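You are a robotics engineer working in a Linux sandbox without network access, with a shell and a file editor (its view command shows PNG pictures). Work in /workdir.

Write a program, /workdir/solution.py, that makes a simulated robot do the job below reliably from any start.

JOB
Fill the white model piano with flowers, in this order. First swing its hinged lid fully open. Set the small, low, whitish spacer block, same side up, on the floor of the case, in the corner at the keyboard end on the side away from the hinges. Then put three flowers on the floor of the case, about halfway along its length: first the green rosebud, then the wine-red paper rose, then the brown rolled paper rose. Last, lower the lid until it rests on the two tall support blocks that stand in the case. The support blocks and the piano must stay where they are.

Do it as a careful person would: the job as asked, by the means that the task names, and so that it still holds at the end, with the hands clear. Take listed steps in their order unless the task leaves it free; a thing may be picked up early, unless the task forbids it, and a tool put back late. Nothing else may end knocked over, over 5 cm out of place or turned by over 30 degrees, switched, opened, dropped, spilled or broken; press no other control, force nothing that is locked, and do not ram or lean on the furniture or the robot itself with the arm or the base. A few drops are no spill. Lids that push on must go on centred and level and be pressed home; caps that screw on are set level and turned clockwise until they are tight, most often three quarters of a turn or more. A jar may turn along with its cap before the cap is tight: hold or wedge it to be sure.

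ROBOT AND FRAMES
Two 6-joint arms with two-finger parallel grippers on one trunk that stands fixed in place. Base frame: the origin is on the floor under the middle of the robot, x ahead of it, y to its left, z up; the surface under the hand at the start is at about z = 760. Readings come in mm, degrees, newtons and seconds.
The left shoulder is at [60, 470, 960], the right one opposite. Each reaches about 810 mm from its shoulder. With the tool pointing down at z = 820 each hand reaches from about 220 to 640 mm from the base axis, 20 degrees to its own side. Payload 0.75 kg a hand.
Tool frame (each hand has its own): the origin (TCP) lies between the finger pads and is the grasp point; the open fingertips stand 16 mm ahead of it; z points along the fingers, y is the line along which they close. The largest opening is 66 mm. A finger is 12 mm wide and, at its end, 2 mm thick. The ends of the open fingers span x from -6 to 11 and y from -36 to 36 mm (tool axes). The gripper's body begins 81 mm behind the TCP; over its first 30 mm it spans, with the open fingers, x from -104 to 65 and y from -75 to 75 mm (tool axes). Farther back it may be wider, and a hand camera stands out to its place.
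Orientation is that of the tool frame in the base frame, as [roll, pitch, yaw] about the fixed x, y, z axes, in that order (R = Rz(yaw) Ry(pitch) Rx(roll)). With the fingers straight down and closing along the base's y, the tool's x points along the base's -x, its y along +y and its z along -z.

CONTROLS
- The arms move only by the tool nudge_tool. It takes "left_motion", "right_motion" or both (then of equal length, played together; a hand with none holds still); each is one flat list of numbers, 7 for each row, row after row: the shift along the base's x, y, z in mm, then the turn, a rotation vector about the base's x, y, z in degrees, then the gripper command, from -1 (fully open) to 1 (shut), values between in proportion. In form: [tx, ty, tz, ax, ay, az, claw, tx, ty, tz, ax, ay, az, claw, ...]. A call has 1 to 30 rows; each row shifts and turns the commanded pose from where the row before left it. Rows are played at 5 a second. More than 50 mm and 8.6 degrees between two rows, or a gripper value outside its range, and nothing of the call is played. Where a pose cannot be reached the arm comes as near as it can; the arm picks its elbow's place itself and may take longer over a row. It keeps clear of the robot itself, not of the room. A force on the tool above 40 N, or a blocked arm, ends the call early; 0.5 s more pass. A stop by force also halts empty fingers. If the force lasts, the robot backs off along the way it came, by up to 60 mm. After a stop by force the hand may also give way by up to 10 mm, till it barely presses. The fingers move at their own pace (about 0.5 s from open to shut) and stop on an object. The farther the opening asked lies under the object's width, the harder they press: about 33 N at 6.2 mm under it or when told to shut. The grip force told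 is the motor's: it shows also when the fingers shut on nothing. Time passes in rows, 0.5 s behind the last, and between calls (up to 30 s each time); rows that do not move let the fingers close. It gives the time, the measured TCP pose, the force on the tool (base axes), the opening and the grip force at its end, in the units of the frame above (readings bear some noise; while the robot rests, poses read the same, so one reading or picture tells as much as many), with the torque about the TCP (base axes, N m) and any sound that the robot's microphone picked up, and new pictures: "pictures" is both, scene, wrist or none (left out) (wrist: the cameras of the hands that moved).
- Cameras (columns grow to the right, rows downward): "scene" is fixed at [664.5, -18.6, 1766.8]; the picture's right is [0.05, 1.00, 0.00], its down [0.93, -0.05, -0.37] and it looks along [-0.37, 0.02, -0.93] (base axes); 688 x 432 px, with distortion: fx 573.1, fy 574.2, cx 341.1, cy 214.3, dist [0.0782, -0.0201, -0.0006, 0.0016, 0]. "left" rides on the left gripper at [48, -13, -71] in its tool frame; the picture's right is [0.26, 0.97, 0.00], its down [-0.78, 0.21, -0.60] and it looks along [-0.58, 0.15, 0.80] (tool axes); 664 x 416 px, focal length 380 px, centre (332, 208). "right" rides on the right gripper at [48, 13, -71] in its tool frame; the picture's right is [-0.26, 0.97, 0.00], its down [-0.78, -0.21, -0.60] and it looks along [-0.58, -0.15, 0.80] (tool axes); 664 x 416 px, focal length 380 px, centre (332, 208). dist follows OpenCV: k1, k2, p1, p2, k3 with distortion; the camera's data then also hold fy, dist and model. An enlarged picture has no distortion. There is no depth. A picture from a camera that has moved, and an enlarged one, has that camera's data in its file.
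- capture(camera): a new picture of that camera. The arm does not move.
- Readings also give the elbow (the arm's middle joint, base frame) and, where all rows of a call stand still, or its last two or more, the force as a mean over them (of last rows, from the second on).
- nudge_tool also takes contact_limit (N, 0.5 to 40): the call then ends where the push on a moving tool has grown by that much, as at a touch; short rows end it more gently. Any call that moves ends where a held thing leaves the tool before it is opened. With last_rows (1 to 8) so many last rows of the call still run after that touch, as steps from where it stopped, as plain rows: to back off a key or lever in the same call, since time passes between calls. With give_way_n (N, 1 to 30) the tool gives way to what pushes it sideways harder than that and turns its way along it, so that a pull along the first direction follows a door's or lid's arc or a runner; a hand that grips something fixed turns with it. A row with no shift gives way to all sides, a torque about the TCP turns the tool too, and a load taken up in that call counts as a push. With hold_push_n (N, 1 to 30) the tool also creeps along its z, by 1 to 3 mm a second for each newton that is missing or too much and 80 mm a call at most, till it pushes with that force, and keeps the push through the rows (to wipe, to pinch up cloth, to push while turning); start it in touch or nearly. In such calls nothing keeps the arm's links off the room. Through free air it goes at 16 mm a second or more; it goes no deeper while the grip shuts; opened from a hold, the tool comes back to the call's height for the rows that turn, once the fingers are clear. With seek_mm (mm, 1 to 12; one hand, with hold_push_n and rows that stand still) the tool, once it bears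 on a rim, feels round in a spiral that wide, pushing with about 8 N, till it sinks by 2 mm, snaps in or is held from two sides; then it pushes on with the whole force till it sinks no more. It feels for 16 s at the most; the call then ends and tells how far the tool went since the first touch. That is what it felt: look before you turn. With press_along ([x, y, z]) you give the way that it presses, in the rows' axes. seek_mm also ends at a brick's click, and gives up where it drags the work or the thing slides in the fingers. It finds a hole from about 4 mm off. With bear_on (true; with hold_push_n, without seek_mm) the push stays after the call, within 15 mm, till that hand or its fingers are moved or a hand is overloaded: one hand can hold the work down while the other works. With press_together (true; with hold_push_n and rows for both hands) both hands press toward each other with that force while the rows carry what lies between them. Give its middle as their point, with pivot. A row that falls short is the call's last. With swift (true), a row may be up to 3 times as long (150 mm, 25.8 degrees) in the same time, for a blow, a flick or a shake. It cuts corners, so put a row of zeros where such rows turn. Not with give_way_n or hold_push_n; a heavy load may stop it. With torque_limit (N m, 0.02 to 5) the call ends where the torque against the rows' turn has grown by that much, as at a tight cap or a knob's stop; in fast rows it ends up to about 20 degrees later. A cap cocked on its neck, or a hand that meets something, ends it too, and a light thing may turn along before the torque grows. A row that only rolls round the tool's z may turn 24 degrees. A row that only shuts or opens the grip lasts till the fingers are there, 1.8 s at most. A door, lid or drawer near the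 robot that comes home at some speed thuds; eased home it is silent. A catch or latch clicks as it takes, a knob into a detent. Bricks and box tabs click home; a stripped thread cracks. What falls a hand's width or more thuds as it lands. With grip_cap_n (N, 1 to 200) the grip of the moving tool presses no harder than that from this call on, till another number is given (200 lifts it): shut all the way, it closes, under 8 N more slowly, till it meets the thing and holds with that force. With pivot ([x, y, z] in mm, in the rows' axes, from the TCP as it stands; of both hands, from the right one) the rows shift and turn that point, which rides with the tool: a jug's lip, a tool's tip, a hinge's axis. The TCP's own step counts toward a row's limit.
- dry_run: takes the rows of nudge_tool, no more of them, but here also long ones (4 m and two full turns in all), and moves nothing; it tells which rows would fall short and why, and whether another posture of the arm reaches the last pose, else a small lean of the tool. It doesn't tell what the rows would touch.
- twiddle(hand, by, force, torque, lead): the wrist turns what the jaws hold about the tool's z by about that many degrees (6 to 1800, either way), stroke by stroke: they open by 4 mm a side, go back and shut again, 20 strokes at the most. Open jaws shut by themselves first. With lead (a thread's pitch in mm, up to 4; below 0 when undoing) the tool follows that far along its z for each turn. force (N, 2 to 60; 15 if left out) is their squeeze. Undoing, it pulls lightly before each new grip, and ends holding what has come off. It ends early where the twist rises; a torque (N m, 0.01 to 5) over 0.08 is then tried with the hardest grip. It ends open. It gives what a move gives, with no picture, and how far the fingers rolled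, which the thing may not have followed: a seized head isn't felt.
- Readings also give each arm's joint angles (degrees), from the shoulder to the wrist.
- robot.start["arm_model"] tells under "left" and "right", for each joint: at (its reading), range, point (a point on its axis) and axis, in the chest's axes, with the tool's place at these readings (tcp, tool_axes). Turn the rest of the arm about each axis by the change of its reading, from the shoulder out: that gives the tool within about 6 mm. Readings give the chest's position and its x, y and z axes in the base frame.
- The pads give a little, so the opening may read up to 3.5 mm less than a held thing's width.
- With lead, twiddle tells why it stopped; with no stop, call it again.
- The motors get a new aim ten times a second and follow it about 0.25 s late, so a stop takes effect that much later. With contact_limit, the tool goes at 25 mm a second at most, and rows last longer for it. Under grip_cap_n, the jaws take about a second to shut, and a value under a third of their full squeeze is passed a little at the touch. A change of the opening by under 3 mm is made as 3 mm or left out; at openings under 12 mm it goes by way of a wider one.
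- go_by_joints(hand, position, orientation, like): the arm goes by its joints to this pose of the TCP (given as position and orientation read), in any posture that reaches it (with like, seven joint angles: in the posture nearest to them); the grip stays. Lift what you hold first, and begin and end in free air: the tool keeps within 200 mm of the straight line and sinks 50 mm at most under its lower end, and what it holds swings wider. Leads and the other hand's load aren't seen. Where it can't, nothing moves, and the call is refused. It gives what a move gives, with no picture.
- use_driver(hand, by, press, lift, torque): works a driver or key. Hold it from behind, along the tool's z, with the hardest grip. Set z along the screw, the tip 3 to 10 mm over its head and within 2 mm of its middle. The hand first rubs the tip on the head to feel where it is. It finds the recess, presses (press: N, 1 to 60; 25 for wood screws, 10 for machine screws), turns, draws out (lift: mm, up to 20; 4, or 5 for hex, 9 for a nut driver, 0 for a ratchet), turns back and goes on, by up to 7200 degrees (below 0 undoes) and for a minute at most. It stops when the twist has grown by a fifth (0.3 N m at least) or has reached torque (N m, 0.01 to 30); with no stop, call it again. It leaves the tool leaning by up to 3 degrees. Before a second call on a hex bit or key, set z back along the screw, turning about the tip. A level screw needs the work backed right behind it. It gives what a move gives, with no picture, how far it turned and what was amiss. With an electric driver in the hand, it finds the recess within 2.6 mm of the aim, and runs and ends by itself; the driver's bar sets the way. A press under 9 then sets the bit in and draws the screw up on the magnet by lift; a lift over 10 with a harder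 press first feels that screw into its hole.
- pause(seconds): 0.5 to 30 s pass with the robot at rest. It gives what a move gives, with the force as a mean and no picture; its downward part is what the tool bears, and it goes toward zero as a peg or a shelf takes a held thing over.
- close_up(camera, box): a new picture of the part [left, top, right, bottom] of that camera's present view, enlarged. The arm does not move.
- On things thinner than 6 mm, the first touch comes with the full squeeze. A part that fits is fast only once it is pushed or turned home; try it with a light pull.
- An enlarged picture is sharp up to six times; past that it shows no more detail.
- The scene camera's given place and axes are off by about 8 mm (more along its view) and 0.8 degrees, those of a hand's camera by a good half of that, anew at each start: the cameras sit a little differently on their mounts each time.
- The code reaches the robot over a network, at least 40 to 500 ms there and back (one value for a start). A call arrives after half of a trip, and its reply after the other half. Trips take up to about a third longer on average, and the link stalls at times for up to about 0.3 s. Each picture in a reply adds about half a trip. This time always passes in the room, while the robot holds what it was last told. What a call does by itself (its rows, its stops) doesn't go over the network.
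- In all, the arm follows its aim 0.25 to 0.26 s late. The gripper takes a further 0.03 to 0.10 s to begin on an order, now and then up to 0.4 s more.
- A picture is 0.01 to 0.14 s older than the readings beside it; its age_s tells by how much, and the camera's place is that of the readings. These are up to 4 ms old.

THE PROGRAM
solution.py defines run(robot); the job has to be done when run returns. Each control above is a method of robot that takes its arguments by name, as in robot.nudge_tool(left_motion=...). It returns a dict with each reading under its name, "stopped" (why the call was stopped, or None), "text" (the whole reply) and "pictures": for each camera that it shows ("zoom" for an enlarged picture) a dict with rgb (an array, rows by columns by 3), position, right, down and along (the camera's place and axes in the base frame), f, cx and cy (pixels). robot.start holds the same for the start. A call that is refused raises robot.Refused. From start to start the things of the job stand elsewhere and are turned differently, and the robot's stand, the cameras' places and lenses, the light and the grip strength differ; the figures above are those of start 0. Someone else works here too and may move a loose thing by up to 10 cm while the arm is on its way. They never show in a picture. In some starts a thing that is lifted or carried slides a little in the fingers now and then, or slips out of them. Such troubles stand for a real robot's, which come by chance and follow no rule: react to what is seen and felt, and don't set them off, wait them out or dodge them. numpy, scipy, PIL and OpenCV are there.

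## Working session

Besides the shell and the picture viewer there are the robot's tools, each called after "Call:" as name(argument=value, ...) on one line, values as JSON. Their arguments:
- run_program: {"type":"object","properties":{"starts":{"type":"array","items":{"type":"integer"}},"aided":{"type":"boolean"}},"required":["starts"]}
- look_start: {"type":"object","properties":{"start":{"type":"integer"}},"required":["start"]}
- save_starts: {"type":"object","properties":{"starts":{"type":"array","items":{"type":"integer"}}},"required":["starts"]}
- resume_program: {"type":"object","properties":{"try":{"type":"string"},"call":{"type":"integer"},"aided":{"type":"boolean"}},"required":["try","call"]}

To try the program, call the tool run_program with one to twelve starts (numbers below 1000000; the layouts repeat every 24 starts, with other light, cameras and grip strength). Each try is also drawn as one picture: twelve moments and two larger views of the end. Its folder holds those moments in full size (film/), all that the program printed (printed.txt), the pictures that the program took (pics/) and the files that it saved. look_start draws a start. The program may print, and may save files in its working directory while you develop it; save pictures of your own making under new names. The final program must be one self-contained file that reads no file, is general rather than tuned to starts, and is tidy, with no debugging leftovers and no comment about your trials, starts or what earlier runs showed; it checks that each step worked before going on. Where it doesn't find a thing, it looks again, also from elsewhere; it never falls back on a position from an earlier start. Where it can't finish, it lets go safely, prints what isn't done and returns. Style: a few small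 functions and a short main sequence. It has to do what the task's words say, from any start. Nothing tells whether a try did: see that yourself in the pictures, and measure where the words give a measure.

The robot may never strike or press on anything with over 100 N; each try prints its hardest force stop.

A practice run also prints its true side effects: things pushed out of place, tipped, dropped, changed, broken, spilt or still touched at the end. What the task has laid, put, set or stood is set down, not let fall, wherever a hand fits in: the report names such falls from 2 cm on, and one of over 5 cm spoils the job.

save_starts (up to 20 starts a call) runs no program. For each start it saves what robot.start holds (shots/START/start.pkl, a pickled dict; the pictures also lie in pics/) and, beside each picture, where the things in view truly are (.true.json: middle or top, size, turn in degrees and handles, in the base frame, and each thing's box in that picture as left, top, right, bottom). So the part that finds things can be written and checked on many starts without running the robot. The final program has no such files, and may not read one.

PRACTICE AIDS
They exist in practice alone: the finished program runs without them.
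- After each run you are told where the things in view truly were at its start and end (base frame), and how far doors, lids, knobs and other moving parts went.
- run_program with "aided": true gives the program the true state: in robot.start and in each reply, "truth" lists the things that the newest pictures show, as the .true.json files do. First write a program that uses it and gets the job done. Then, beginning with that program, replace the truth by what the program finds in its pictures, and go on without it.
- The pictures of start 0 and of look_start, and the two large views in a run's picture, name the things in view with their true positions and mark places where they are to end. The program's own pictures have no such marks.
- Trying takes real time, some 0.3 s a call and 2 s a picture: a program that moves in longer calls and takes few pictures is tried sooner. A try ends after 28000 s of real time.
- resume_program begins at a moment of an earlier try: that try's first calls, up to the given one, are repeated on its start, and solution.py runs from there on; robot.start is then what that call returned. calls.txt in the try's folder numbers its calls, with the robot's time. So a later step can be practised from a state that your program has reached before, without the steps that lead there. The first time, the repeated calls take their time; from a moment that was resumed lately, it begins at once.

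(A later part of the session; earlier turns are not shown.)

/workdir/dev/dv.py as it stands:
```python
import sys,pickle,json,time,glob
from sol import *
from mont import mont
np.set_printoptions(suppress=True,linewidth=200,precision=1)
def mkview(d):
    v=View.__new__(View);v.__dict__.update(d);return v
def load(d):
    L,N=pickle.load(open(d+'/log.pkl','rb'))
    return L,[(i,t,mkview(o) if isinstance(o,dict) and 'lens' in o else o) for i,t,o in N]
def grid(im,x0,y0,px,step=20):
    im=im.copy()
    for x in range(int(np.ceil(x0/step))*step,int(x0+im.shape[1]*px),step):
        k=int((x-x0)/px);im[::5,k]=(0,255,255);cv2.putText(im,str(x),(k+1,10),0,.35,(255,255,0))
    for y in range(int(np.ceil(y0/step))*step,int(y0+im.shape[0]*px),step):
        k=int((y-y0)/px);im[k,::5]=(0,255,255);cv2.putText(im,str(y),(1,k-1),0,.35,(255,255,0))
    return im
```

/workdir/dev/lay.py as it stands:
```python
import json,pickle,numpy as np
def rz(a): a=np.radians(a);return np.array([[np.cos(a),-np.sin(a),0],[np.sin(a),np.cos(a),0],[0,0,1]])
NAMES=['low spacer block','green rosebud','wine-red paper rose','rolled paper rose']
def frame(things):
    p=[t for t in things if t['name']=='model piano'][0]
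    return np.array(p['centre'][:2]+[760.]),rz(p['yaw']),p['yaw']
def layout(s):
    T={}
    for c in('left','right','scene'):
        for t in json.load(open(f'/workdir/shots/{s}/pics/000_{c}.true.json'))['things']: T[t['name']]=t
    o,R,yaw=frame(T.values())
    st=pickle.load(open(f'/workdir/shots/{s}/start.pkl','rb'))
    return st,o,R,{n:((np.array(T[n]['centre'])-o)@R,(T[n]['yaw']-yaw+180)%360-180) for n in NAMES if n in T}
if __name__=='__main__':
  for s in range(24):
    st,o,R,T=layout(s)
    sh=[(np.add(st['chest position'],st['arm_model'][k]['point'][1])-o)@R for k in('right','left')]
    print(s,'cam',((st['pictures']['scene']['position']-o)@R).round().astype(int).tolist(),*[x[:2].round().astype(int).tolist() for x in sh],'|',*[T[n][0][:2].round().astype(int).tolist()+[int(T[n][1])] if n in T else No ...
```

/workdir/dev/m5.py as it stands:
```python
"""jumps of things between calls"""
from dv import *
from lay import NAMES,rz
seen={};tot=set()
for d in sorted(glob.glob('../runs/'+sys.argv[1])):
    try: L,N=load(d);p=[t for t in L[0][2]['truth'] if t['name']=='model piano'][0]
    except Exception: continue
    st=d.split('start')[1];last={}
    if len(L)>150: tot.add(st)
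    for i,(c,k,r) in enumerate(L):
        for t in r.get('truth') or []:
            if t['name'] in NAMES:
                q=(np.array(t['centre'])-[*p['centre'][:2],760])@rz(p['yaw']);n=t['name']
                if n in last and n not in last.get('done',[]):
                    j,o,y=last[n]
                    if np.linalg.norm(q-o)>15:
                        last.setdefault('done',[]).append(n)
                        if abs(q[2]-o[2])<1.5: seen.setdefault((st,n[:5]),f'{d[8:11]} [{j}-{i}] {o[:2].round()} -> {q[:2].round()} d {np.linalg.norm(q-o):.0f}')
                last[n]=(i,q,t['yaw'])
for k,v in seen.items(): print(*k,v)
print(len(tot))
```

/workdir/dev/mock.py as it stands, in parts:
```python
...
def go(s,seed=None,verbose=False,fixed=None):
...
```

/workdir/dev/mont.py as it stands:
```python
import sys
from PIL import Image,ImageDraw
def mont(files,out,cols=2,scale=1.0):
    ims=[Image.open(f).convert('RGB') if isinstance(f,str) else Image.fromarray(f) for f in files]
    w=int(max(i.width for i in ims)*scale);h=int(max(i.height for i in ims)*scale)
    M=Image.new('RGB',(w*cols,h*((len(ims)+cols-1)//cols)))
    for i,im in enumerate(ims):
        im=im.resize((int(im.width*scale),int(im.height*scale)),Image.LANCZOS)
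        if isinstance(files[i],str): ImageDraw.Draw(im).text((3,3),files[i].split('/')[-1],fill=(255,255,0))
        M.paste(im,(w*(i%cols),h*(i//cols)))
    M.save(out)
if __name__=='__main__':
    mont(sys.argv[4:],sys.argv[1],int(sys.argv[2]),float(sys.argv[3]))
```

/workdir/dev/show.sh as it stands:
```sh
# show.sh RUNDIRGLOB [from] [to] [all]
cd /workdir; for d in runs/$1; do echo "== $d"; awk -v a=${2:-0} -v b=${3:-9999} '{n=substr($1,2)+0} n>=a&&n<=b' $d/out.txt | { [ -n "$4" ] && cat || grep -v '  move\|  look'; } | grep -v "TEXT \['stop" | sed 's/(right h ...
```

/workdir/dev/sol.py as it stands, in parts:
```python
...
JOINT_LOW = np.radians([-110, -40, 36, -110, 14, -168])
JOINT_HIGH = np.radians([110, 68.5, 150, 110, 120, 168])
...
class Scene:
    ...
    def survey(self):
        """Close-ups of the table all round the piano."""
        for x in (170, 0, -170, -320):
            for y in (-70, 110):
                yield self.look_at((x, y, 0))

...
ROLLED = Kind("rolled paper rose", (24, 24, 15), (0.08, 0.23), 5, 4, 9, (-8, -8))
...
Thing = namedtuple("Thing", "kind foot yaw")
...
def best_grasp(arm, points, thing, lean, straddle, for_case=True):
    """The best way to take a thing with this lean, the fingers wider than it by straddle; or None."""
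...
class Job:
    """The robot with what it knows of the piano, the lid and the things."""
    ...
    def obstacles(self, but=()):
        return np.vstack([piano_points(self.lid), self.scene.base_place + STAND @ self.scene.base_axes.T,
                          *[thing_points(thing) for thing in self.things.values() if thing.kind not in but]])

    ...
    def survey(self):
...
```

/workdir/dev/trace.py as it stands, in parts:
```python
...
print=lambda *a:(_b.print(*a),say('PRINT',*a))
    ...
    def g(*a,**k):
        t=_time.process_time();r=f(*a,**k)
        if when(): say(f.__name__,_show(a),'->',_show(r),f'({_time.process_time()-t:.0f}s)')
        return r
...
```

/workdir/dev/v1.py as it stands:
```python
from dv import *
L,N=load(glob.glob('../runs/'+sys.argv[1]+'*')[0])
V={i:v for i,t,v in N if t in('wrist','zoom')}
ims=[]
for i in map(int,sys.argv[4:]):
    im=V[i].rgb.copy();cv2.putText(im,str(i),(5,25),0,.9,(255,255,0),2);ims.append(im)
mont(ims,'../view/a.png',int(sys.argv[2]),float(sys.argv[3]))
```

Call:
run_program(starts=[109,113,122,123,124,125,126,127,128,129,130,131], aided=true)

```text
start 109: the program ran to its end; ended at 395 s after 193 calls; force stops 0; side effects: none; picture: runs/050_start109/film.png
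truly, at the start (base frame, mm): piano lid middle [499.0, -68.0, 873.0], turned to 11.9 degrees (shut 12.0, open 96.0); low spacer block middle [434.0, -204.0, 768.0], turned -72.0 degrees; piano case front corner top [415.0, -68.0, 835.0], turned -135.0 degrees; green rosebud middle [330.0, -89.0, 773.0], turned 175.0 degrees; piano case top [513.0, -57.0, 835.0], turned -135.0 degrees; wine-red paper rose middle [380.0, -134.0, 774.0], turned 150.0 degrees; rolled paper rose middle [484.0, 109.0, 768.0], turned -99.0 degrees; tall support block middle [530.0, -124.0, 853.0], turned -135.0 degrees; model piano middle [488.0, -78.0, 808.0], turned -135.0 degrees
truly, at the end (base frame, mm): piano lid middle [499.0, -68.0, 873.0], turned to 11.9 degrees (shut 12.0, open 96.0); green rosebud middle [498.0, -41.0, 848.0], turned 175.0 degrees; piano case top [513.0, -57.0, 835.0], turned -135.0 degrees; rolled paper rose middle [480.0, -69.0, 843.0], turned 60.0 degrees; sanding block middle [530.0, -361.0, 775.0], turned -45.0 degrees; piece of cream muslin middle [449.0, -721.0, 860.0], its own corners [[473.0, -599.0, 861.0], [329.0, -734.0, 861.0], [422.0, -838.0, 861.0], [566.0, -703.0, 861.0]], 100% lying open; tall support block middle [530.0, -124.0, 853.0], turned -135.0 degrees; sponge middle [647.0, -484.0, 776.0]
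truly, parts that move: piano lid turns from 12 (shut) to 96 (open) degrees: 11.9 at the start, 11.9 to 96 on the way, 11.9 at the end

start 113: the program ran to its end; ended at 404 s after 204 calls; force stops 0; side effects: none; picture: runs/050_start113/film.png
truly, at the start (base frame, mm): piano lid middle [499.0, -68.0, 873.0], turned to 11.9 degrees (shut 12.0, open 96.0); low spacer block middle [454.0, -206.0, 768.0], turned 153.0 degrees; piano case front corner top [415.0, -68.0, 835.0], turned -135.0 degrees; green rosebud middle [351.0, -127.0, 773.0], turned -127.0 degrees; piano case top [513.0, -57.0, 835.0], turned -135.0 degrees; wine-red paper rose middle [402.0, -163.0, 774.0], turned 76.0 degrees; rolled paper rose middle [438.0, 85.0, 768.0], turned -179.0 degrees; tall support block middle [530.0, -124.0, 853.0], turned -135.0 degrees; model piano middle [488.0, -78.0, 808.0], turned -135.0 degrees
truly, at the end (base frame, mm): piano lid middle [499.0, -68.0, 873.0], turned to 11.9 degrees (shut 12.0, open 96.0); piano case top [513.0, -57.0, 835.0], turned -135.0 degrees; rolled paper rose middle [479.0, -69.0, 843.0], turned -55.0 degrees; piece of cream muslin middle [449.0, -721.0, 860.0], its own corners [[473.0, -599.0, 861.0], [329.0, -734.0, 861.0], [422.0, -838.0, 861.0], [566.0, -703.0, 861.0]], 100% lying open; sanding block middle [530.0, -361.0, 775.0], turned -45.0 degrees; sponge middle [647.0, -484.0, 776.0]
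truly, parts that move: piano lid turns from 12 (shut) to 96 (open) degrees: 11.9 at the start, 11.9 to 96 on the way, 11.9 at the end

start 122: the program ran to its end; ended at 919 s after 517 calls; force stops 0; side effects: none; picture: runs/050_start122/film.png
truly, at the start (base frame, mm): piano lid middle [534.0, -33.0, 873.0], turned to 11.9 degrees (shut 12.0, open 96.0); low spacer block middle [458.0, -163.0, 768.0], turned 74.0 degrees; green rosebud middle [346.0, -49.0, 773.0], turned -7.0 degrees; piano case top [549.0, -22.0, 835.0], turned -135.0 degrees; wine-red paper rose middle [396.0, -106.0, 774.0], turned -152.0 degrees; rolled paper rose middle [576.0, 148.0, 768.0], turned -128.0 degrees; tall support block middle [480.0, -3.0, 853.0], turned -135.0 degrees; tall support block middle [566.0, -88.0, 853.0], turned -135.0 degrees; model piano middle [523.0, -42.0, 808.0], turned -135.0 degrees
truly, at the end (base frame, mm): piano lid middle [586.0, 19.0, 923.0], turned to 96.0 degrees (shut 12.0, open 96.0); low spacer block middle [456.0, -31.0, 843.0], turned 49.0 degrees; piano case front corner top [450.0, -32.0, 835.0], turned -135.0 degrees; green rosebud middle [537.0, -2.0, 848.0], turned 44.0 degrees; piano case top [549.0, -22.0, 835.0], turned -135.0 degrees; wine-red paper rose middle [430.0, -121.0, 774.0], turned 134.0 degrees; rolled paper rose middle [328.0, -102.0, 768.0], turned -129.0 degrees; piece of cream muslin middle [484.0, -686.0, 860.0], its own corners [[508.0, -564.0, 861.0], [364.0, -699.0, 861.0], [457.0, -802.0, 861.0], [601.0, -668.0, 861.0]], 100% lying open; sanding block middle [566.0, -325.0, 775.0], turned -45.0 degrees
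truly, parts that move: piano lid turns from 12 (shut) to 96 (open) degrees: 11.9 at the start, 11.9 to 96 on the way, 96 at the end
Trouble: the right arm was stopped: stopped in row 7 (right hand): the held thing left the tool; the commanded pose is now the measured one
Trouble: the right hand has no room to take the wine-red paper rose
Trouble: the right hand has no room to take the wine-red paper rose
Trouble: the right hand has no room to take the wine-red paper rose
Trouble: the right hand has no room to take the wine-red paper rose
Trouble: the right hand has no room to take the wine-red paper rose
Trouble: the right hand has no room to take the wine-red paper rose
Trouble: the right hand has no room to take the wine-red paper rose
Trouble: the right hand has no room to take the wine-red paper rose
Not done: set the wine-red paper rose in the case; set the rolled paper rose in the case; see that all lie in their places; lower the lid

start 123: the program ran to its end; ended at 840 s after 464 calls; force stops 0; side effects: none; picture: runs/050_start123/film.png
truly, at the start (base frame, mm): piano lid middle [499.0, -68.0, 873.0], turned to 11.9 degrees (shut 12.0, open 96.0); low spacer block middle [448.0, -224.0, 768.0], turned 167.0 degrees; piano case front corner top [415.0, -68.0, 835.0], turned -135.0 degrees; green rosebud middle [288.0, -83.0, 773.0], turned 94.0 degrees; piano case top [513.0, -57.0, 835.0], turned -135.0 degrees; wine-red paper rose middle [344.0, -129.0, 774.0], turned -21.0 degrees; rolled paper rose middle [551.0, 86.0, 768.0], turned 123.0 degrees; tall support block middle [530.0, -124.0, 853.0], turned -135.0 degrees; model piano middle [488.0, -78.0, 808.0], turned -135.0 degrees; sanding block middle [530.0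, -361.0, 775.0], turned -45.0 degrees
truly, at the end (base frame, mm): piano lid middle [551.0, -17.0, 923.0], turned to 96.0 degrees (shut 12.0, open 96.0); low spacer block middle [421.0, -66.0, 843.0], turned -45.0 degrees; piano case front corner top [415.0, -68.0, 835.0], turned -135.0 degrees; green rosebud middle [502.0, -37.0, 848.0], turned 66.0 degrees; piano case top [513.0, -57.0, 835.0], turned -135.0 degrees; wine-red paper rose middle [525.0, -77.0, 849.0], turned 7.0 degrees; rolled paper rose middle [468.0, 50.0, 768.0], turned 170.0 degrees; sanding block middle [530.0, -361.0, 775.0], turned -45.0 degrees; piece of cream muslin middle [449.0, -721.0, 860.0], its own corners [[473.0, -599.0, 861.0], [329.0, -734.0, 861.0], [422.0, -838.0, 861.0], [566.0, -703.0, 861.0]], 100% lying open; tall support block middle [530.0, -124.0, 853.0], turned -135.0 degrees; sponge middle [647.0, -484.0, 776.0]
truly, parts that move: piano lid turns from 12 (shut) to 96 (open) degrees: 11.9 at the start, 11.9 to 96 on the way, 96 at the end
Trouble: the rolled paper rose is not where it was
Trouble: the rolled paper rose was not found
Trouble: the rolled paper rose was not found
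Trouble: the rolled paper rose was not found
Trouble: the rolled paper rose was not found
Trouble: the rolled paper rose was not found
Trouble: the rolled paper rose was not found
Trouble: the rolled paper rose was not found
Not done: set the rolled paper rose in the case; see that all lie in their places; lower the lid

start 124: the program ran to its end; ended at 396 s after 202 calls; force stops 0; side effects: none; picture: runs/050_start124/film.png
truly, at the start (base frame, mm): piano lid middle [499.0, -68.0, 873.0], turned to 11.9 degrees (shut 12.0, open 96.0); low spacer block middle [452.0, -214.0, 768.0], turned -113.0 degrees; piano case front corner top [415.0, -68.0, 835.0], turned -135.0 degrees; green rosebud middle [337.0, -132.0, 773.0], turned 62.0 degrees; piano case top [513.0, -57.0, 835.0], turned -135.0 degrees; wine-red paper rose middle [417.0, -167.0, 774.0], turned 135.0 degrees; rolled paper rose middle [591.0, 191.0, 768.0], turned -53.0 degrees; tall support block middle [530.0, -124.0, 853.0], turned -135.0 degrees; model piano middle [488.0, -78.0, 808.0], turned -135.0 degrees
truly, at the end (base frame, mm): piano lid middle [499.0, -68.0, 873.0], turned to 11.9 degrees (shut 12.0, open 96.0); green rosebud middle [502.0, -38.0, 848.0], turned -3.0 degrees; piano case top [513.0, -57.0, 835.0], turned -135.0 degrees; wine-red paper rose middle [527.0, -74.0, 849.0], turned 150.0 degrees; rolled paper rose middle [485.0, -62.0, 843.0], turned -82.0 degrees; piece of cream muslin middle [449.0, -721.0, 860.0], its own corners [[473.0, -599.0, 861.0], [329.0, -734.0, 861.0], [422.0, -837.0, 861.0], [566.0, -703.0, 861.0]], 100% lying open; sanding block middle [530.0, -361.0, 775.0], turned -45.0 degrees; sponge middle [647.0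, -484.0, 776.0]
truly, parts that move: piano lid turns from 12 (shut) to 96 (open) degrees: 11.9 at the start, 11.9 to 96 on the way, 11.9 at the end

start 125: the program ran to its end; ended at 474 s after 194 calls; force stops 0; side effects: none; picture: runs/050_start125/film.png
truly, at the start (base frame, mm): piano lid middle [534.0, -33.0, 873.0], turned to 11.9 degrees (shut 12.0, open 96.0); low spacer block middle [485.0, -165.0, 768.0], turned 101.0 degrees; green rosebud middle [368.0, -47.0, 773.0], turned 15.0 degrees; piano case top [549.0, -22.0, 835.0], turned -135.0 degrees; wine-red paper rose middle [441.0, -124.0, 774.0], turned 103.0 degrees; rolled paper rose middle [578.0, 168.0, 768.0], turned 41.0 degrees; tall support block middle [480.0, -3.0, 853.0], turned -135.0 degrees; tall support block middle [566.0, -88.0, 853.0], turned -135.0 degrees; model piano middle [523.0, -42.0, 808.0], turned -135.0 degrees; sanding block middle [566.0, -325.0, 775.0], turned -45.0 degrees
truly, at the end (base frame, mm): piano lid middle [534.0, -33.0, 873.0], turned to 11.9 degrees (shut 12.0, open 96.0); piano case top [549.0, -22.0, 835.0], turned -135.0 degrees; rolled paper rose middle [517.0, -31.0, 843.0], turned 131.0 degrees; piece of cream muslin middle [484.0, -686.0, 860.0], its own corners [[508.0, -564.0, 861.0], [364.0, -699.0, 861.0], [457.0, -802.0, 861.0], [601.0, -668.0, 861.0]], 100% lying open; sanding block middle [566.0, -325.0, 775.0], turned -45.0 degrees
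truly, parts that move: piano lid turns from 12 (shut) to 96 (open) degrees: 11.9 at the start, 11.9 to 96 on the way, 11.9 at the end

start 126: the program ran to its end; ended at 705 s after 332 calls; force stops 0; side effects: none; picture: runs/050_start126/film.png
truly, at the start (base frame, mm): piano lid middle [499.0, -68.0, 873.0], turned to 11.9 degrees (shut 12.0, open 96.0); low spacer block middle [451.0, -214.0, 768.0], turned -98.0 degrees; piano case front corner top [415.0, -68.0, 835.0], turned -135.0 degrees; green rosebud middle [308.0, -98.0, 773.0], turned 13.0 degrees; piano case top [513.0, -57.0, 835.0], turned -135.0 degrees; wine-red paper rose middle [393.0, -181.0, 774.0], turned -1.0 degrees; rolled paper rose middle [410.0, 82.0, 768.0], turned 98.0 degrees; tall support block middle [445.0, -38.0, 853.0], turned -135.0 degrees; tall support block middle [530.0, -124.0, 853.0], turned -135.0 degrees; model piano middle [488.0, -78.0, 808.0], turned -135.0 degrees
truly, at the end (base frame, mm): piano lid middle [499.0, -68.0, 873.0], turned to 11.9 degrees (shut 12.0, open 96.0); low spacer block middle [451.0, -214.0, 768.0], turned -98.0 degrees; green rosebud middle [308.0, -98.0, 773.0], turned 13.0 degrees; piano case top [513.0, -57.0, 835.0], turned -135.0 degrees; wine-red paper rose middle [393.0, -181.0, 774.0], turned -1.0 degrees; rolled paper rose middle [422.0, 27.0, 768.0], turned 97.0 degrees; piece of cream muslin middle [449.0, -721.0, 860.0], its own corners [[473.0, -599.0, 861.0], [329.0, -734.0, 861.0], [422.0, -838.0, 861.0], [566.0, -703.0, 861.0]], 100% lying open; sanding block middle [530.0, -361.0, 775.0], turned -45.0 degrees; sponge middle [647.0, -484.0, 776.0]
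truly, parts that move: piano lid turns from 12 (shut) to 96 (open) degrees: 11.9 at the start, 11.9 to 11.9 on the way, 11.9 at the end
Trouble: the left hand has no room to take the rolled paper rose
Trouble: the rolled paper rose was not found
Trouble: the rolled paper rose was not found
Trouble: the rolled paper rose was not found
Trouble: the rolled paper rose was not found
Trouble: the rolled paper rose was not found
Trouble: the rolled paper rose was not found
Trouble: the rolled paper rose was not found
Not done: bring the things within reach; open the lid; set the spacer block in the case; set the green rosebud in the case; set the wine-red paper rose in the case; set the rolled paper rose in the case; see that all lie in their places; lower the lid

start 127: the program ran to its end; ended at 350 s after 178 calls; force stops 0; side effects: none; picture: runs/050_start127/film.png
truly, at the start (base frame, mm): piano lid middle [499.0, -68.0, 873.0], turned to 11.9 degrees (shut 12.0, open 96.0); low spacer block middle [412.0, -200.0, 768.0], turned 109.0 degrees; piano case front corner top [415.0, -68.0, 835.0], turned -135.0 degrees; green rosebud middle [288.0, -69.0, 773.0], turned -156.0 degrees; piano case top [513.0, -57.0, 835.0], turned -135.0 degrees; wine-red paper rose middle [368.0, -162.0, 774.0], turned 10.0 degrees; rolled paper rose middle [524.0, 97.0, 768.0], turned 65.0 degrees; tall support block middle [530.0, -124.0, 853.0], turned -135.0 degrees; model piano middle [488.0, -78.0, 808.0], turned -135.0 degrees; sanding block middle [530.0, -361.0, 775.0], turned -45.0 degrees
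truly, at the end (base frame, mm): piano lid middle [499.0, -68.0, 873.0], turned to 11.9 degrees (shut 12.0, open 96.0); low spacer block middle [419.0, -69.0, 843.0], turned -135.0 degrees; green rosebud middle [501.0, -40.0, 848.0], turned -175.0 degrees; piano case top [513.0, -57.0, 835.0], turned -135.0 degrees; wine-red paper rose middle [524.0, -71.0, 849.0], turned -9.0 degrees; rolled paper rose middle [483.0, -71.0, 843.0], turned 73.0 degrees; piece of cream muslin middle [449.0, -721.0, 860.0], its own corners [[473.0, -599.0, 861.0], [329.0, -734.0, 861.0], [422.0, -838.0, 861.0], [566.0, -703.0, 861.0]], 100% lying open; sanding block middle [530.0, -361.0, 775.0], turned -45.0 degrees; sponge middle [647.0, -484.0, 776.0]
truly, parts that move: piano lid turns from 12 (shut) to 96 (open) degrees: 11.9 at the start, 11.9 to 96 on the way, 11.9 at the end

start 128: the program ran to its end; ended at 425 s after 209 calls; force stops 0; side effects: none; picture: runs/050_start128/film.png
truly, at the start (base frame, mm): piano lid middle [499.0, -68.0, 873.0], turned to 11.9 degrees (shut 12.0, open 96.0); low spacer block middle [424.0, -210.0, 768.0], turned -27.0 degrees; green rosebud middle [319.0, -76.0, 773.0], turned 101.0 degrees; piano case top [513.0, -57.0, 835.0], turned -135.0 degrees; wine-red paper rose middle [380.0, -134.0, 774.0], turned 143.0 degrees; rolled paper rose middle [570.0, 167.0, 768.0], turned -153.0 degrees; tall support block middle [445.0, -38.0, 853.0], turned -135.0 degrees; tall support block middle [530.0, -124.0, 853.0], turned -135.0 degrees; model piano middle [488.0, -78.0, 808.0], turned -135.0 degrees; sanding block middle [530.0, -361.0, 775.0], turned -45.0 degrees
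truly, at the end (base frame, mm): piano lid middle [499.0, -68.0, 873.0], turned to 11.9 degrees (shut 12.0, open 96.0); green rosebud middle [496.0, -37.0, 848.0], turned 67.0 degrees; piano case top [513.0, -57.0, 835.0], turned -135.0 degrees; rolled paper rose middle [481.0, -69.0, 843.0], turned 7.0 degrees; piece of cream muslin middle [449.0, -721.0, 860.0], its own corners [[473.0, -599.0, 861.0], [329.0, -734.0, 861.0], [422.0, -838.0, 861.0], [566.0, -703.0, 861.0]], 100% lying open; sanding block middle [530.0, -361.0, 775.0], turned -45.0 degrees; sponge middle [647.0, -484.0, 776.0]
truly, parts that move: piano lid turns from 12 (shut) to 96 (open) degrees: 11.9 at the start, 11.9 to 96 on the way, 11.9 at the end

start 129: the program ran to its end; ended at 384 s after 167 calls; force stops 0; side effects: none; picture: runs/050_start129/film.png
truly, at the start (base frame, mm): piano lid middle [499.0, -68.0, 873.0], turned to 11.9 degrees (shut 12.0, open 96.0); low spacer block middle [447.0, -194.0, 768.0], turned -173.0 degrees; green rosebud middle [330.0, -97.0, 773.0], turned -113.0 degrees; piano case top [513.0, -57.0, 835.0], turned -135.0 degrees; wine-red paper rose middle [374.0, -156.0, 774.0], turned 115.0 degrees; rolled paper rose middle [624.0, 184.0, 768.0], turned -47.0 degrees; tall support block middle [445.0, -38.0, 853.0], turned -135.0 degrees; tall support block middle [530.0, -124.0, 853.0], turned -135.0 degrees; model piano middle [488.0, -78.0, 808.0], turned -135.0 degrees; sanding block middle [530.0, -361.0, 775.0], turned -45.0 degrees
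truly, at the end (base frame, mm): piano lid middle [499.0, -68.0, 873.0], turned to 11.9 degrees (shut 12.0, open 96.0); green rosebud middle [502.0, -36.0, 848.0], turned -109.0 degrees; piano case top [513.0, -57.0, 835.0], turned -135.0 degrees; rolled paper rose middle [481.0, -68.0, 843.0], turned 11.0 degrees; sanding block middle [530.0, -361.0, 775.0], turned -45.0 degrees; piece of cream muslin middle [449.0, -721.0, 860.0], its own corners [[473.0, -599.0, 861.0], [329.0, -734.0, 861.0], [422.0, -838.0, 861.0], [566.0, -703.0, 861.0]], 100% lying open; tall support block middle [530.0, -124.0, 853.0], turned -135.0 degrees; sponge middle [647.0, -484.0, 776.0]
truly, parts that move: piano lid turns from 12 (shut) to 96 (open) degrees: 11.9 at the start, 11.9 to 96 on the way, 11.9 at the end

start 130: the program ran to its end; ended at 430 s after 208 calls; force stops 0; side effects: none; picture: runs/050_start130/film.png
truly, at the start (base frame, mm): piano lid middle [499.0, -68.0, 873.0], turned to 11.9 degrees (shut 12.0, open 96.0); low spacer block middle [445.0, -198.0, 768.0], turned -105.0 degrees; piano case front corner top [415.0, -68.0, 835.0], turned -135.0 degrees; green rosebud middle [289.0, -70.0, 773.0], turned -79.0 degrees; piano case top [513.0, -57.0, 835.0], turned -135.0 degrees; wine-red paper rose middle [368.0, -141.0, 774.0], turned -21.0 degrees; rolled paper rose middle [549.0, 187.0, 768.0], turned 19.0 degrees; tall support block middle [530.0, -124.0, 853.0], turned -135.0 degrees; model piano middle [488.0, -78.0, 808.0], turned -135.0 degrees; sanding block middle [530.0, -361.0, 775.0], turned -45.0 degrees
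truly, at the end (base frame, mm): piano lid middle [499.0, -68.0, 873.0], turned to 11.9 degrees (shut 12.0, open 96.0); green rosebud middle [500.0, -36.0, 848.0], turned -104.0 degrees; piano case top [513.0, -57.0, 835.0], turned -135.0 degrees; rolled paper rose middle [484.0, -72.0, 843.0], turned 95.0 degrees; sanding block middle [530.0, -361.0, 775.0], turned -45.0 degrees; piece of cream muslin middle [449.0, -721.0, 860.0], its own corners [[473.0, -599.0, 861.0], [329.0, -734.0, 861.0], [422.0, -838.0, 861.0], [566.0, -703.0, 861.0]], 100% lying open; sponge middle [647.0, -484.0, 776.0]
truly, parts that move: piano lid turns from 12 (shut) to 96 (open) degrees: 11.9 at the start, 11.9 to 96 on the way, 11.9 at the end
Trouble: the right arm has no clear way
Trouble: the right arm has no clear way

start 131: the program ran to its end; ended at 423 s after 216 calls; force stops 0; side effects: none; picture: runs/050_start131/film.png
truly, at the start (base frame, mm): piano lid middle [499.0, -68.0, 873.0], turned to 11.9 degrees (shut 12.0, open 96.0); low spacer block middle [450.0, -194.0, 768.0], turned -173.0 degrees; piano case front corner top [415.0, -68.0, 835.0], turned -135.0 degrees; green rosebud middle [302.0, -59.0, 773.0], turned 165.0 degrees; piano case top [513.0, -57.0, 835.0], turned -135.0 degrees; wine-red paper rose middle [366.0, -166.0, 774.0], turned -114.0 degrees; rolled paper rose middle [516.0, 143.0, 768.0], turned -20.0 degrees; tall support block middle [530.0, -124.0, 853.0], turned -135.0 degrees; model piano middle [488.0, -78.0, 808.0], turned -135.0 degrees
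truly, at the end (base frame, mm): piano lid middle [499.0, -68.0, 873.0], turned to 11.9 degrees (shut 12.0, open 96.0); green rosebud middle [503.0, -37.0, 848.0], turned -55.0 degrees; piano case top [513.0, -57.0, 835.0], turned -135.0 degrees; rolled paper rose middle [481.0, -68.0, 843.0], turned 166.0 degrees; sanding block middle [530.0, -361.0, 775.0], turned -45.0 degrees; piece of cream muslin middle [449.0, -721.0, 860.0], its own corners [[473.0, -599.0, 861.0], [329.0, -734.0, 861.0], [422.0, -838.0, 861.0], [566.0, -703.0, 861.0]], 100% lying open; tall support block middle [530.0, -124.0, 853.0], turned -135.0 degrees; sponge middle [647.0, -484.0, 776.0]
truly, parts that move: piano lid turns from 12 (shut) to 96 (open) degrees: 11.9 at the start, 11.9 to 96 on the way, 11.9 at the end
```

```bash
cd /workdir/dev; python3 m5.py '050*'; N=200 bash show.sh 050_start122 100 400 | grep -v free_hand | head -16 | cut -c1-110; N=12 bash show.sh 050_start126 | cut -c1-110;  N=100 bash show.sh 050_start130 | grep -v free_hand | grep -B3 -A1 PRINT | cut -c1-110
```

```text
113 wine- 050 [71-72] [121.  -1.] -> [185.  39.] d 75
124 green 050 [80-81] [145. -69.] -> [189. -93.] d 50
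126 rolle 050 [29-30] [ -58. -168.] -> [ -28. -121.] d 56
12
== runs/050_start122
[103] best_release right green 35 35.40 -> [-39. -18. 75.] yaw 30 lean 35 open 35 room 5.1
[116] find green -> [-37.3 -16.2 75. ] 87 T [-38.2 -18.4 88. ] tilt 45
[116] find wine-r -> [131.3 -44. 0. ] 76 T [135.1 -44.5 14. ] tilt 0
[116] plan -> [131.3 -44. 0. ] yaw 421 lean 25 open 50 room 15.5
[118] match wine-r -> 0.79 [135.7 -42. 0. ] 69 T [135.1 -44.5 14. ] tilt 0
[153] best_release right wine-r 25 36.40 -> [130. -10. 0.] yaw 0 lean 25 open 36 room 9.0
[160] bring_near wine-r -> None
[164] find wine-r -> [126.5 -10.1 0. ] 12 T [129.4 -12. 14. ] tilt 0
[164] plan -> None
[164] PRINT Trouble: the right hand has no room to take the wine-red paper rose
[164] find wine-r -> [126.6 -10.1 0. ] 11 T [129.4 -12. 14. ] tilt 0
[164] plan -> [126.6 -10.1 0. ] yaw 206 lean -15 open 50 room 16.8
[166] match wine-r -> 0.93 [127. -10.3 0. ] 14 T [129.4 -12. 14. ] tilt 0
[218] best_release right wine-r -15 34.40 -> [130. -10. 0.] yaw -105 lean -15 open 34 room 9.0
[225] bring_near wine-r -> None
== runs/050_start126
[21] survey -> None (13s)
[21] find spacer -> [121.1 70.2 0. ] 38 T [122.3 70. 8. ] tilt 0
[21] find green -> [ 140.6 -111.3 0. ] 56 T [ 141.4 -113.1 13. ] tilt 0
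[21] find wine-r -> [140.3 5.7 0. ] 52 T [140. 5.7 14. ] tilt 0
[21] find rolled -> [ -58.1 -166.1 0. ] 4 T [ -58. -168.3 8. ] tilt 0
[29] find_mount left -> True
[29] plan -> [ -58.1 -166.1 0. ] yaw 289 lean 35 open 44 room 18.0
[32] match rolled -> 0.74 [ -25.5 -111.4 0. ] 83 T [ -27.6 -120.9 8. ] tilt 0
[32] plan -> None
[32] PRINT Trouble: the left hand has no room to take the rolled paper rose
[32] free_hand right -> None
[161] plan -> [ 11.8 -149.8 0. ] yaw 300 lean 35 open 44 room 12.6
[163] match rolled -> 0.95 [ 10.4 -147.8 0. ] -62 T [ 12. -150.6 8. ] tilt 0
[168] best_release right rolled 35 32.20 -> [-4. -4. 75.] yaw 0 lean 35 open 32 room 5.7
[170] PRINT Trouble: the right arm has no clear way
[170] best_release right rolled 35 32.20 -> [-4. -4. 75.] yaw 0 lean 35 open 32 room 5.7
[170] PRINT Trouble: the right arm has no clear way
[170] best_release right rolled 35 32.20 -> [ 100. -135. 0.] yaw -105 lean 35 open 32 room 9.0
```

```bash
cd /workdir/dev; cat > q2.py <<'E'
import mock,sol
from dv import *
def fm(robot):
    job=Job(robot);job.survey();k=ROLLED;job.things={};job.lid=float(sys.argv[1]);pts=job.obstacles([k])
    for y in (40,0,-40,-70,-90,*range(-100,-140,-5)):
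        line=f'{y:5d} '
        for lim in (110,168):
            sol.JOINT_LOW[3],sol.JOINT_HIGH[3]=np.radians([-lim,lim])
            for x in range(-120,100,10):
                t=Thing(k,np.array([x,y,0.]),0)
                ok=[any(g and g.room>0 for g in (best_grasp(arm,pts,t,l,10) for l in (50,45,35,20,-20,-35))) for arm in job.arms]
                line+='.RLB'[ok[0]+2*ok[1]]
            line+='   '
        print(line)
sol.run=fm;mock.go(0,None,False)
E
export OMP_NUM_THREADS=1 OPENBLAS_NUM_THREADS=1; (python3 q2.py 12 > /tmp/f1 2>&1 & python3 q2.py 96 > /tmp/f2 2>&1; wait; paste /tmp/f1 /tmp/f2)
```

```text
   40 ................RRRRRR   ...............RRRRRRR   	   40 ................RRRRRR   ...............RRRRRRR   
    0 L...............RRRRRR   L...............RRRRRR   	    0 ................RRRRRR   ................RRRRRR   
  -40 LLL...............RRRR   LLL...............RRRR   	  -40 LL................RRRR   LL................RRRR   
  -70 LLLL.................R   LLLL...............RRR   	  -70 LLL..................R   LLL................RRR   
  -90 LLLLL...............RR   LLLLL...............RR   	  -90 LLLL................RR   LLLL................RR   
 -100 LLLLLLL...........BBBB   LLLLLLL...........BBBB   	 -100 LLLLLLL...........BBBB   LLLLLLL...........BBBB   
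 -105 LLLLLLL...........BBBB   LLLLLLL...........BBBB   	 -105 LLLLLLL...........BBBB   LLLLLLL...........BBBB   
 -110 LLLLLLL...........BBBB   LLLLLLL...........BBBB   	 -110 LLLLLLL...........BBBB   LLLLLLL...........BBBB   
 -115 LLLLLLLLL.L..LLLBBBBBB   LLLLLLLLLLLLLLLLBBBBBB   	 -115 LLLLLLLLL.L..LLLBBBBBB   LLLLLLLLLLLLLLLLBBBBBB   
 -120 LLLLLLLLLLLLLBBBBBBBBB   LLLLLLLLLLLLLBBBBBBBBB   	 -120 LLLLLLLLLLLLLBBBBBBBBB   LLLLLLLLLLLLLBBBBBBBBB   
 -125 LLLLLLLLLLBBBBBBBBBBBB   LLLLLLLLLLBBBBBBBBBBBB   	 -125 LLLLLLLLLLBBBBBBBBBBBB   LLLLLLLLLLBBBBBBBBBBBB   
 -130 LLLLLLLLLLBBBBBBBBBBBB   LLLLLLLLLLBBBBBBBBBBBB   	 -130 LLLLLLLLLLBBBBBBBBBBBB   LLLLLLLLLLBBBBBBBBBBBB   
 -135 LLLLLLLBLBBBBBBBBBBBBB   LLLLLLLBLBBBBBBBBBBBBB   	 -135 LLLLLLLBLBBBBBBBBBBBBB   LLLLLLLBLBBBBBBBBBBBBB   
```

```bash
cd /workdir/dev; for s in 126 123; do grep " look " ../runs/050_start$s/out.txt | sed 's/cam surprise.*tip/tip/; s/moved.*//; s/  */ /g; s/look //; s/tip //; s/\.[0-9]*//g' | awk -v a=$([ $s = 126 ] && echo 29 || echo 150) '{n=substr($1,2)+0} n>a' | head -15 | tr '\n' ';'; echo; done
```

```text
[32] left True [ -51 -189 43] ;[45] right True [ 193 -124 332 ] ;[47] right True [168 23 198] ;[49] right True [167 32 157] ;[51] right True [ 20 -78 195] ;[53] right True [ 81 -28 192] ;[56] left True [ -89 -131 170] ;[59] right True [122 -83 124] ;[61] right True [ 23 29 190] ;[64] left False [-201 -123 125] ;[66] left True [-137 -68 169] ;[69] right True [ 94 79 109] ;[72] left False [-210 -210 129] ;[74] left False [-257 -181 123] ;[76] left False [-252 -92 112] ;
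[154] right True [ 21 -176 41] ;[175] right True [ 63 -141 124] ;[177] right True [ 20 -84 190] ;[179] right True [ 88 -90 131 ] ;[181] right True [ 49 -57 200] ;[183] right True [ 81 -29 193] ;[186] left True [ -91 -130 170] ;[189] right True [ 75 -0 204] ;[191] right True [ 21 25 192] ;[193] right True [ 47 55 198] ;[195] right True [ 62 83 125 ] ;[197] right True [ 1 -200 123] ;[199] right True [ 15 106 186] ;[219] right True [ 63 -142 124] ;[221] right True [ 22 -84 193] ;
```

```bash
cd /workdir/dev; python3 v1.py 050_start126 2 0.7 32 56; cp ../view/a.png /tmp/a1.png; python3 v1.py 050_start123 2 0.7 186 197; python3 -c "
import cv2,numpy as np
cv2.imwrite('../view/a.png',np.vstack([cv2.imread('/tmp/a1.png'),cv2.imread('../view/a.png')]))"
```

```text
(no output)
```

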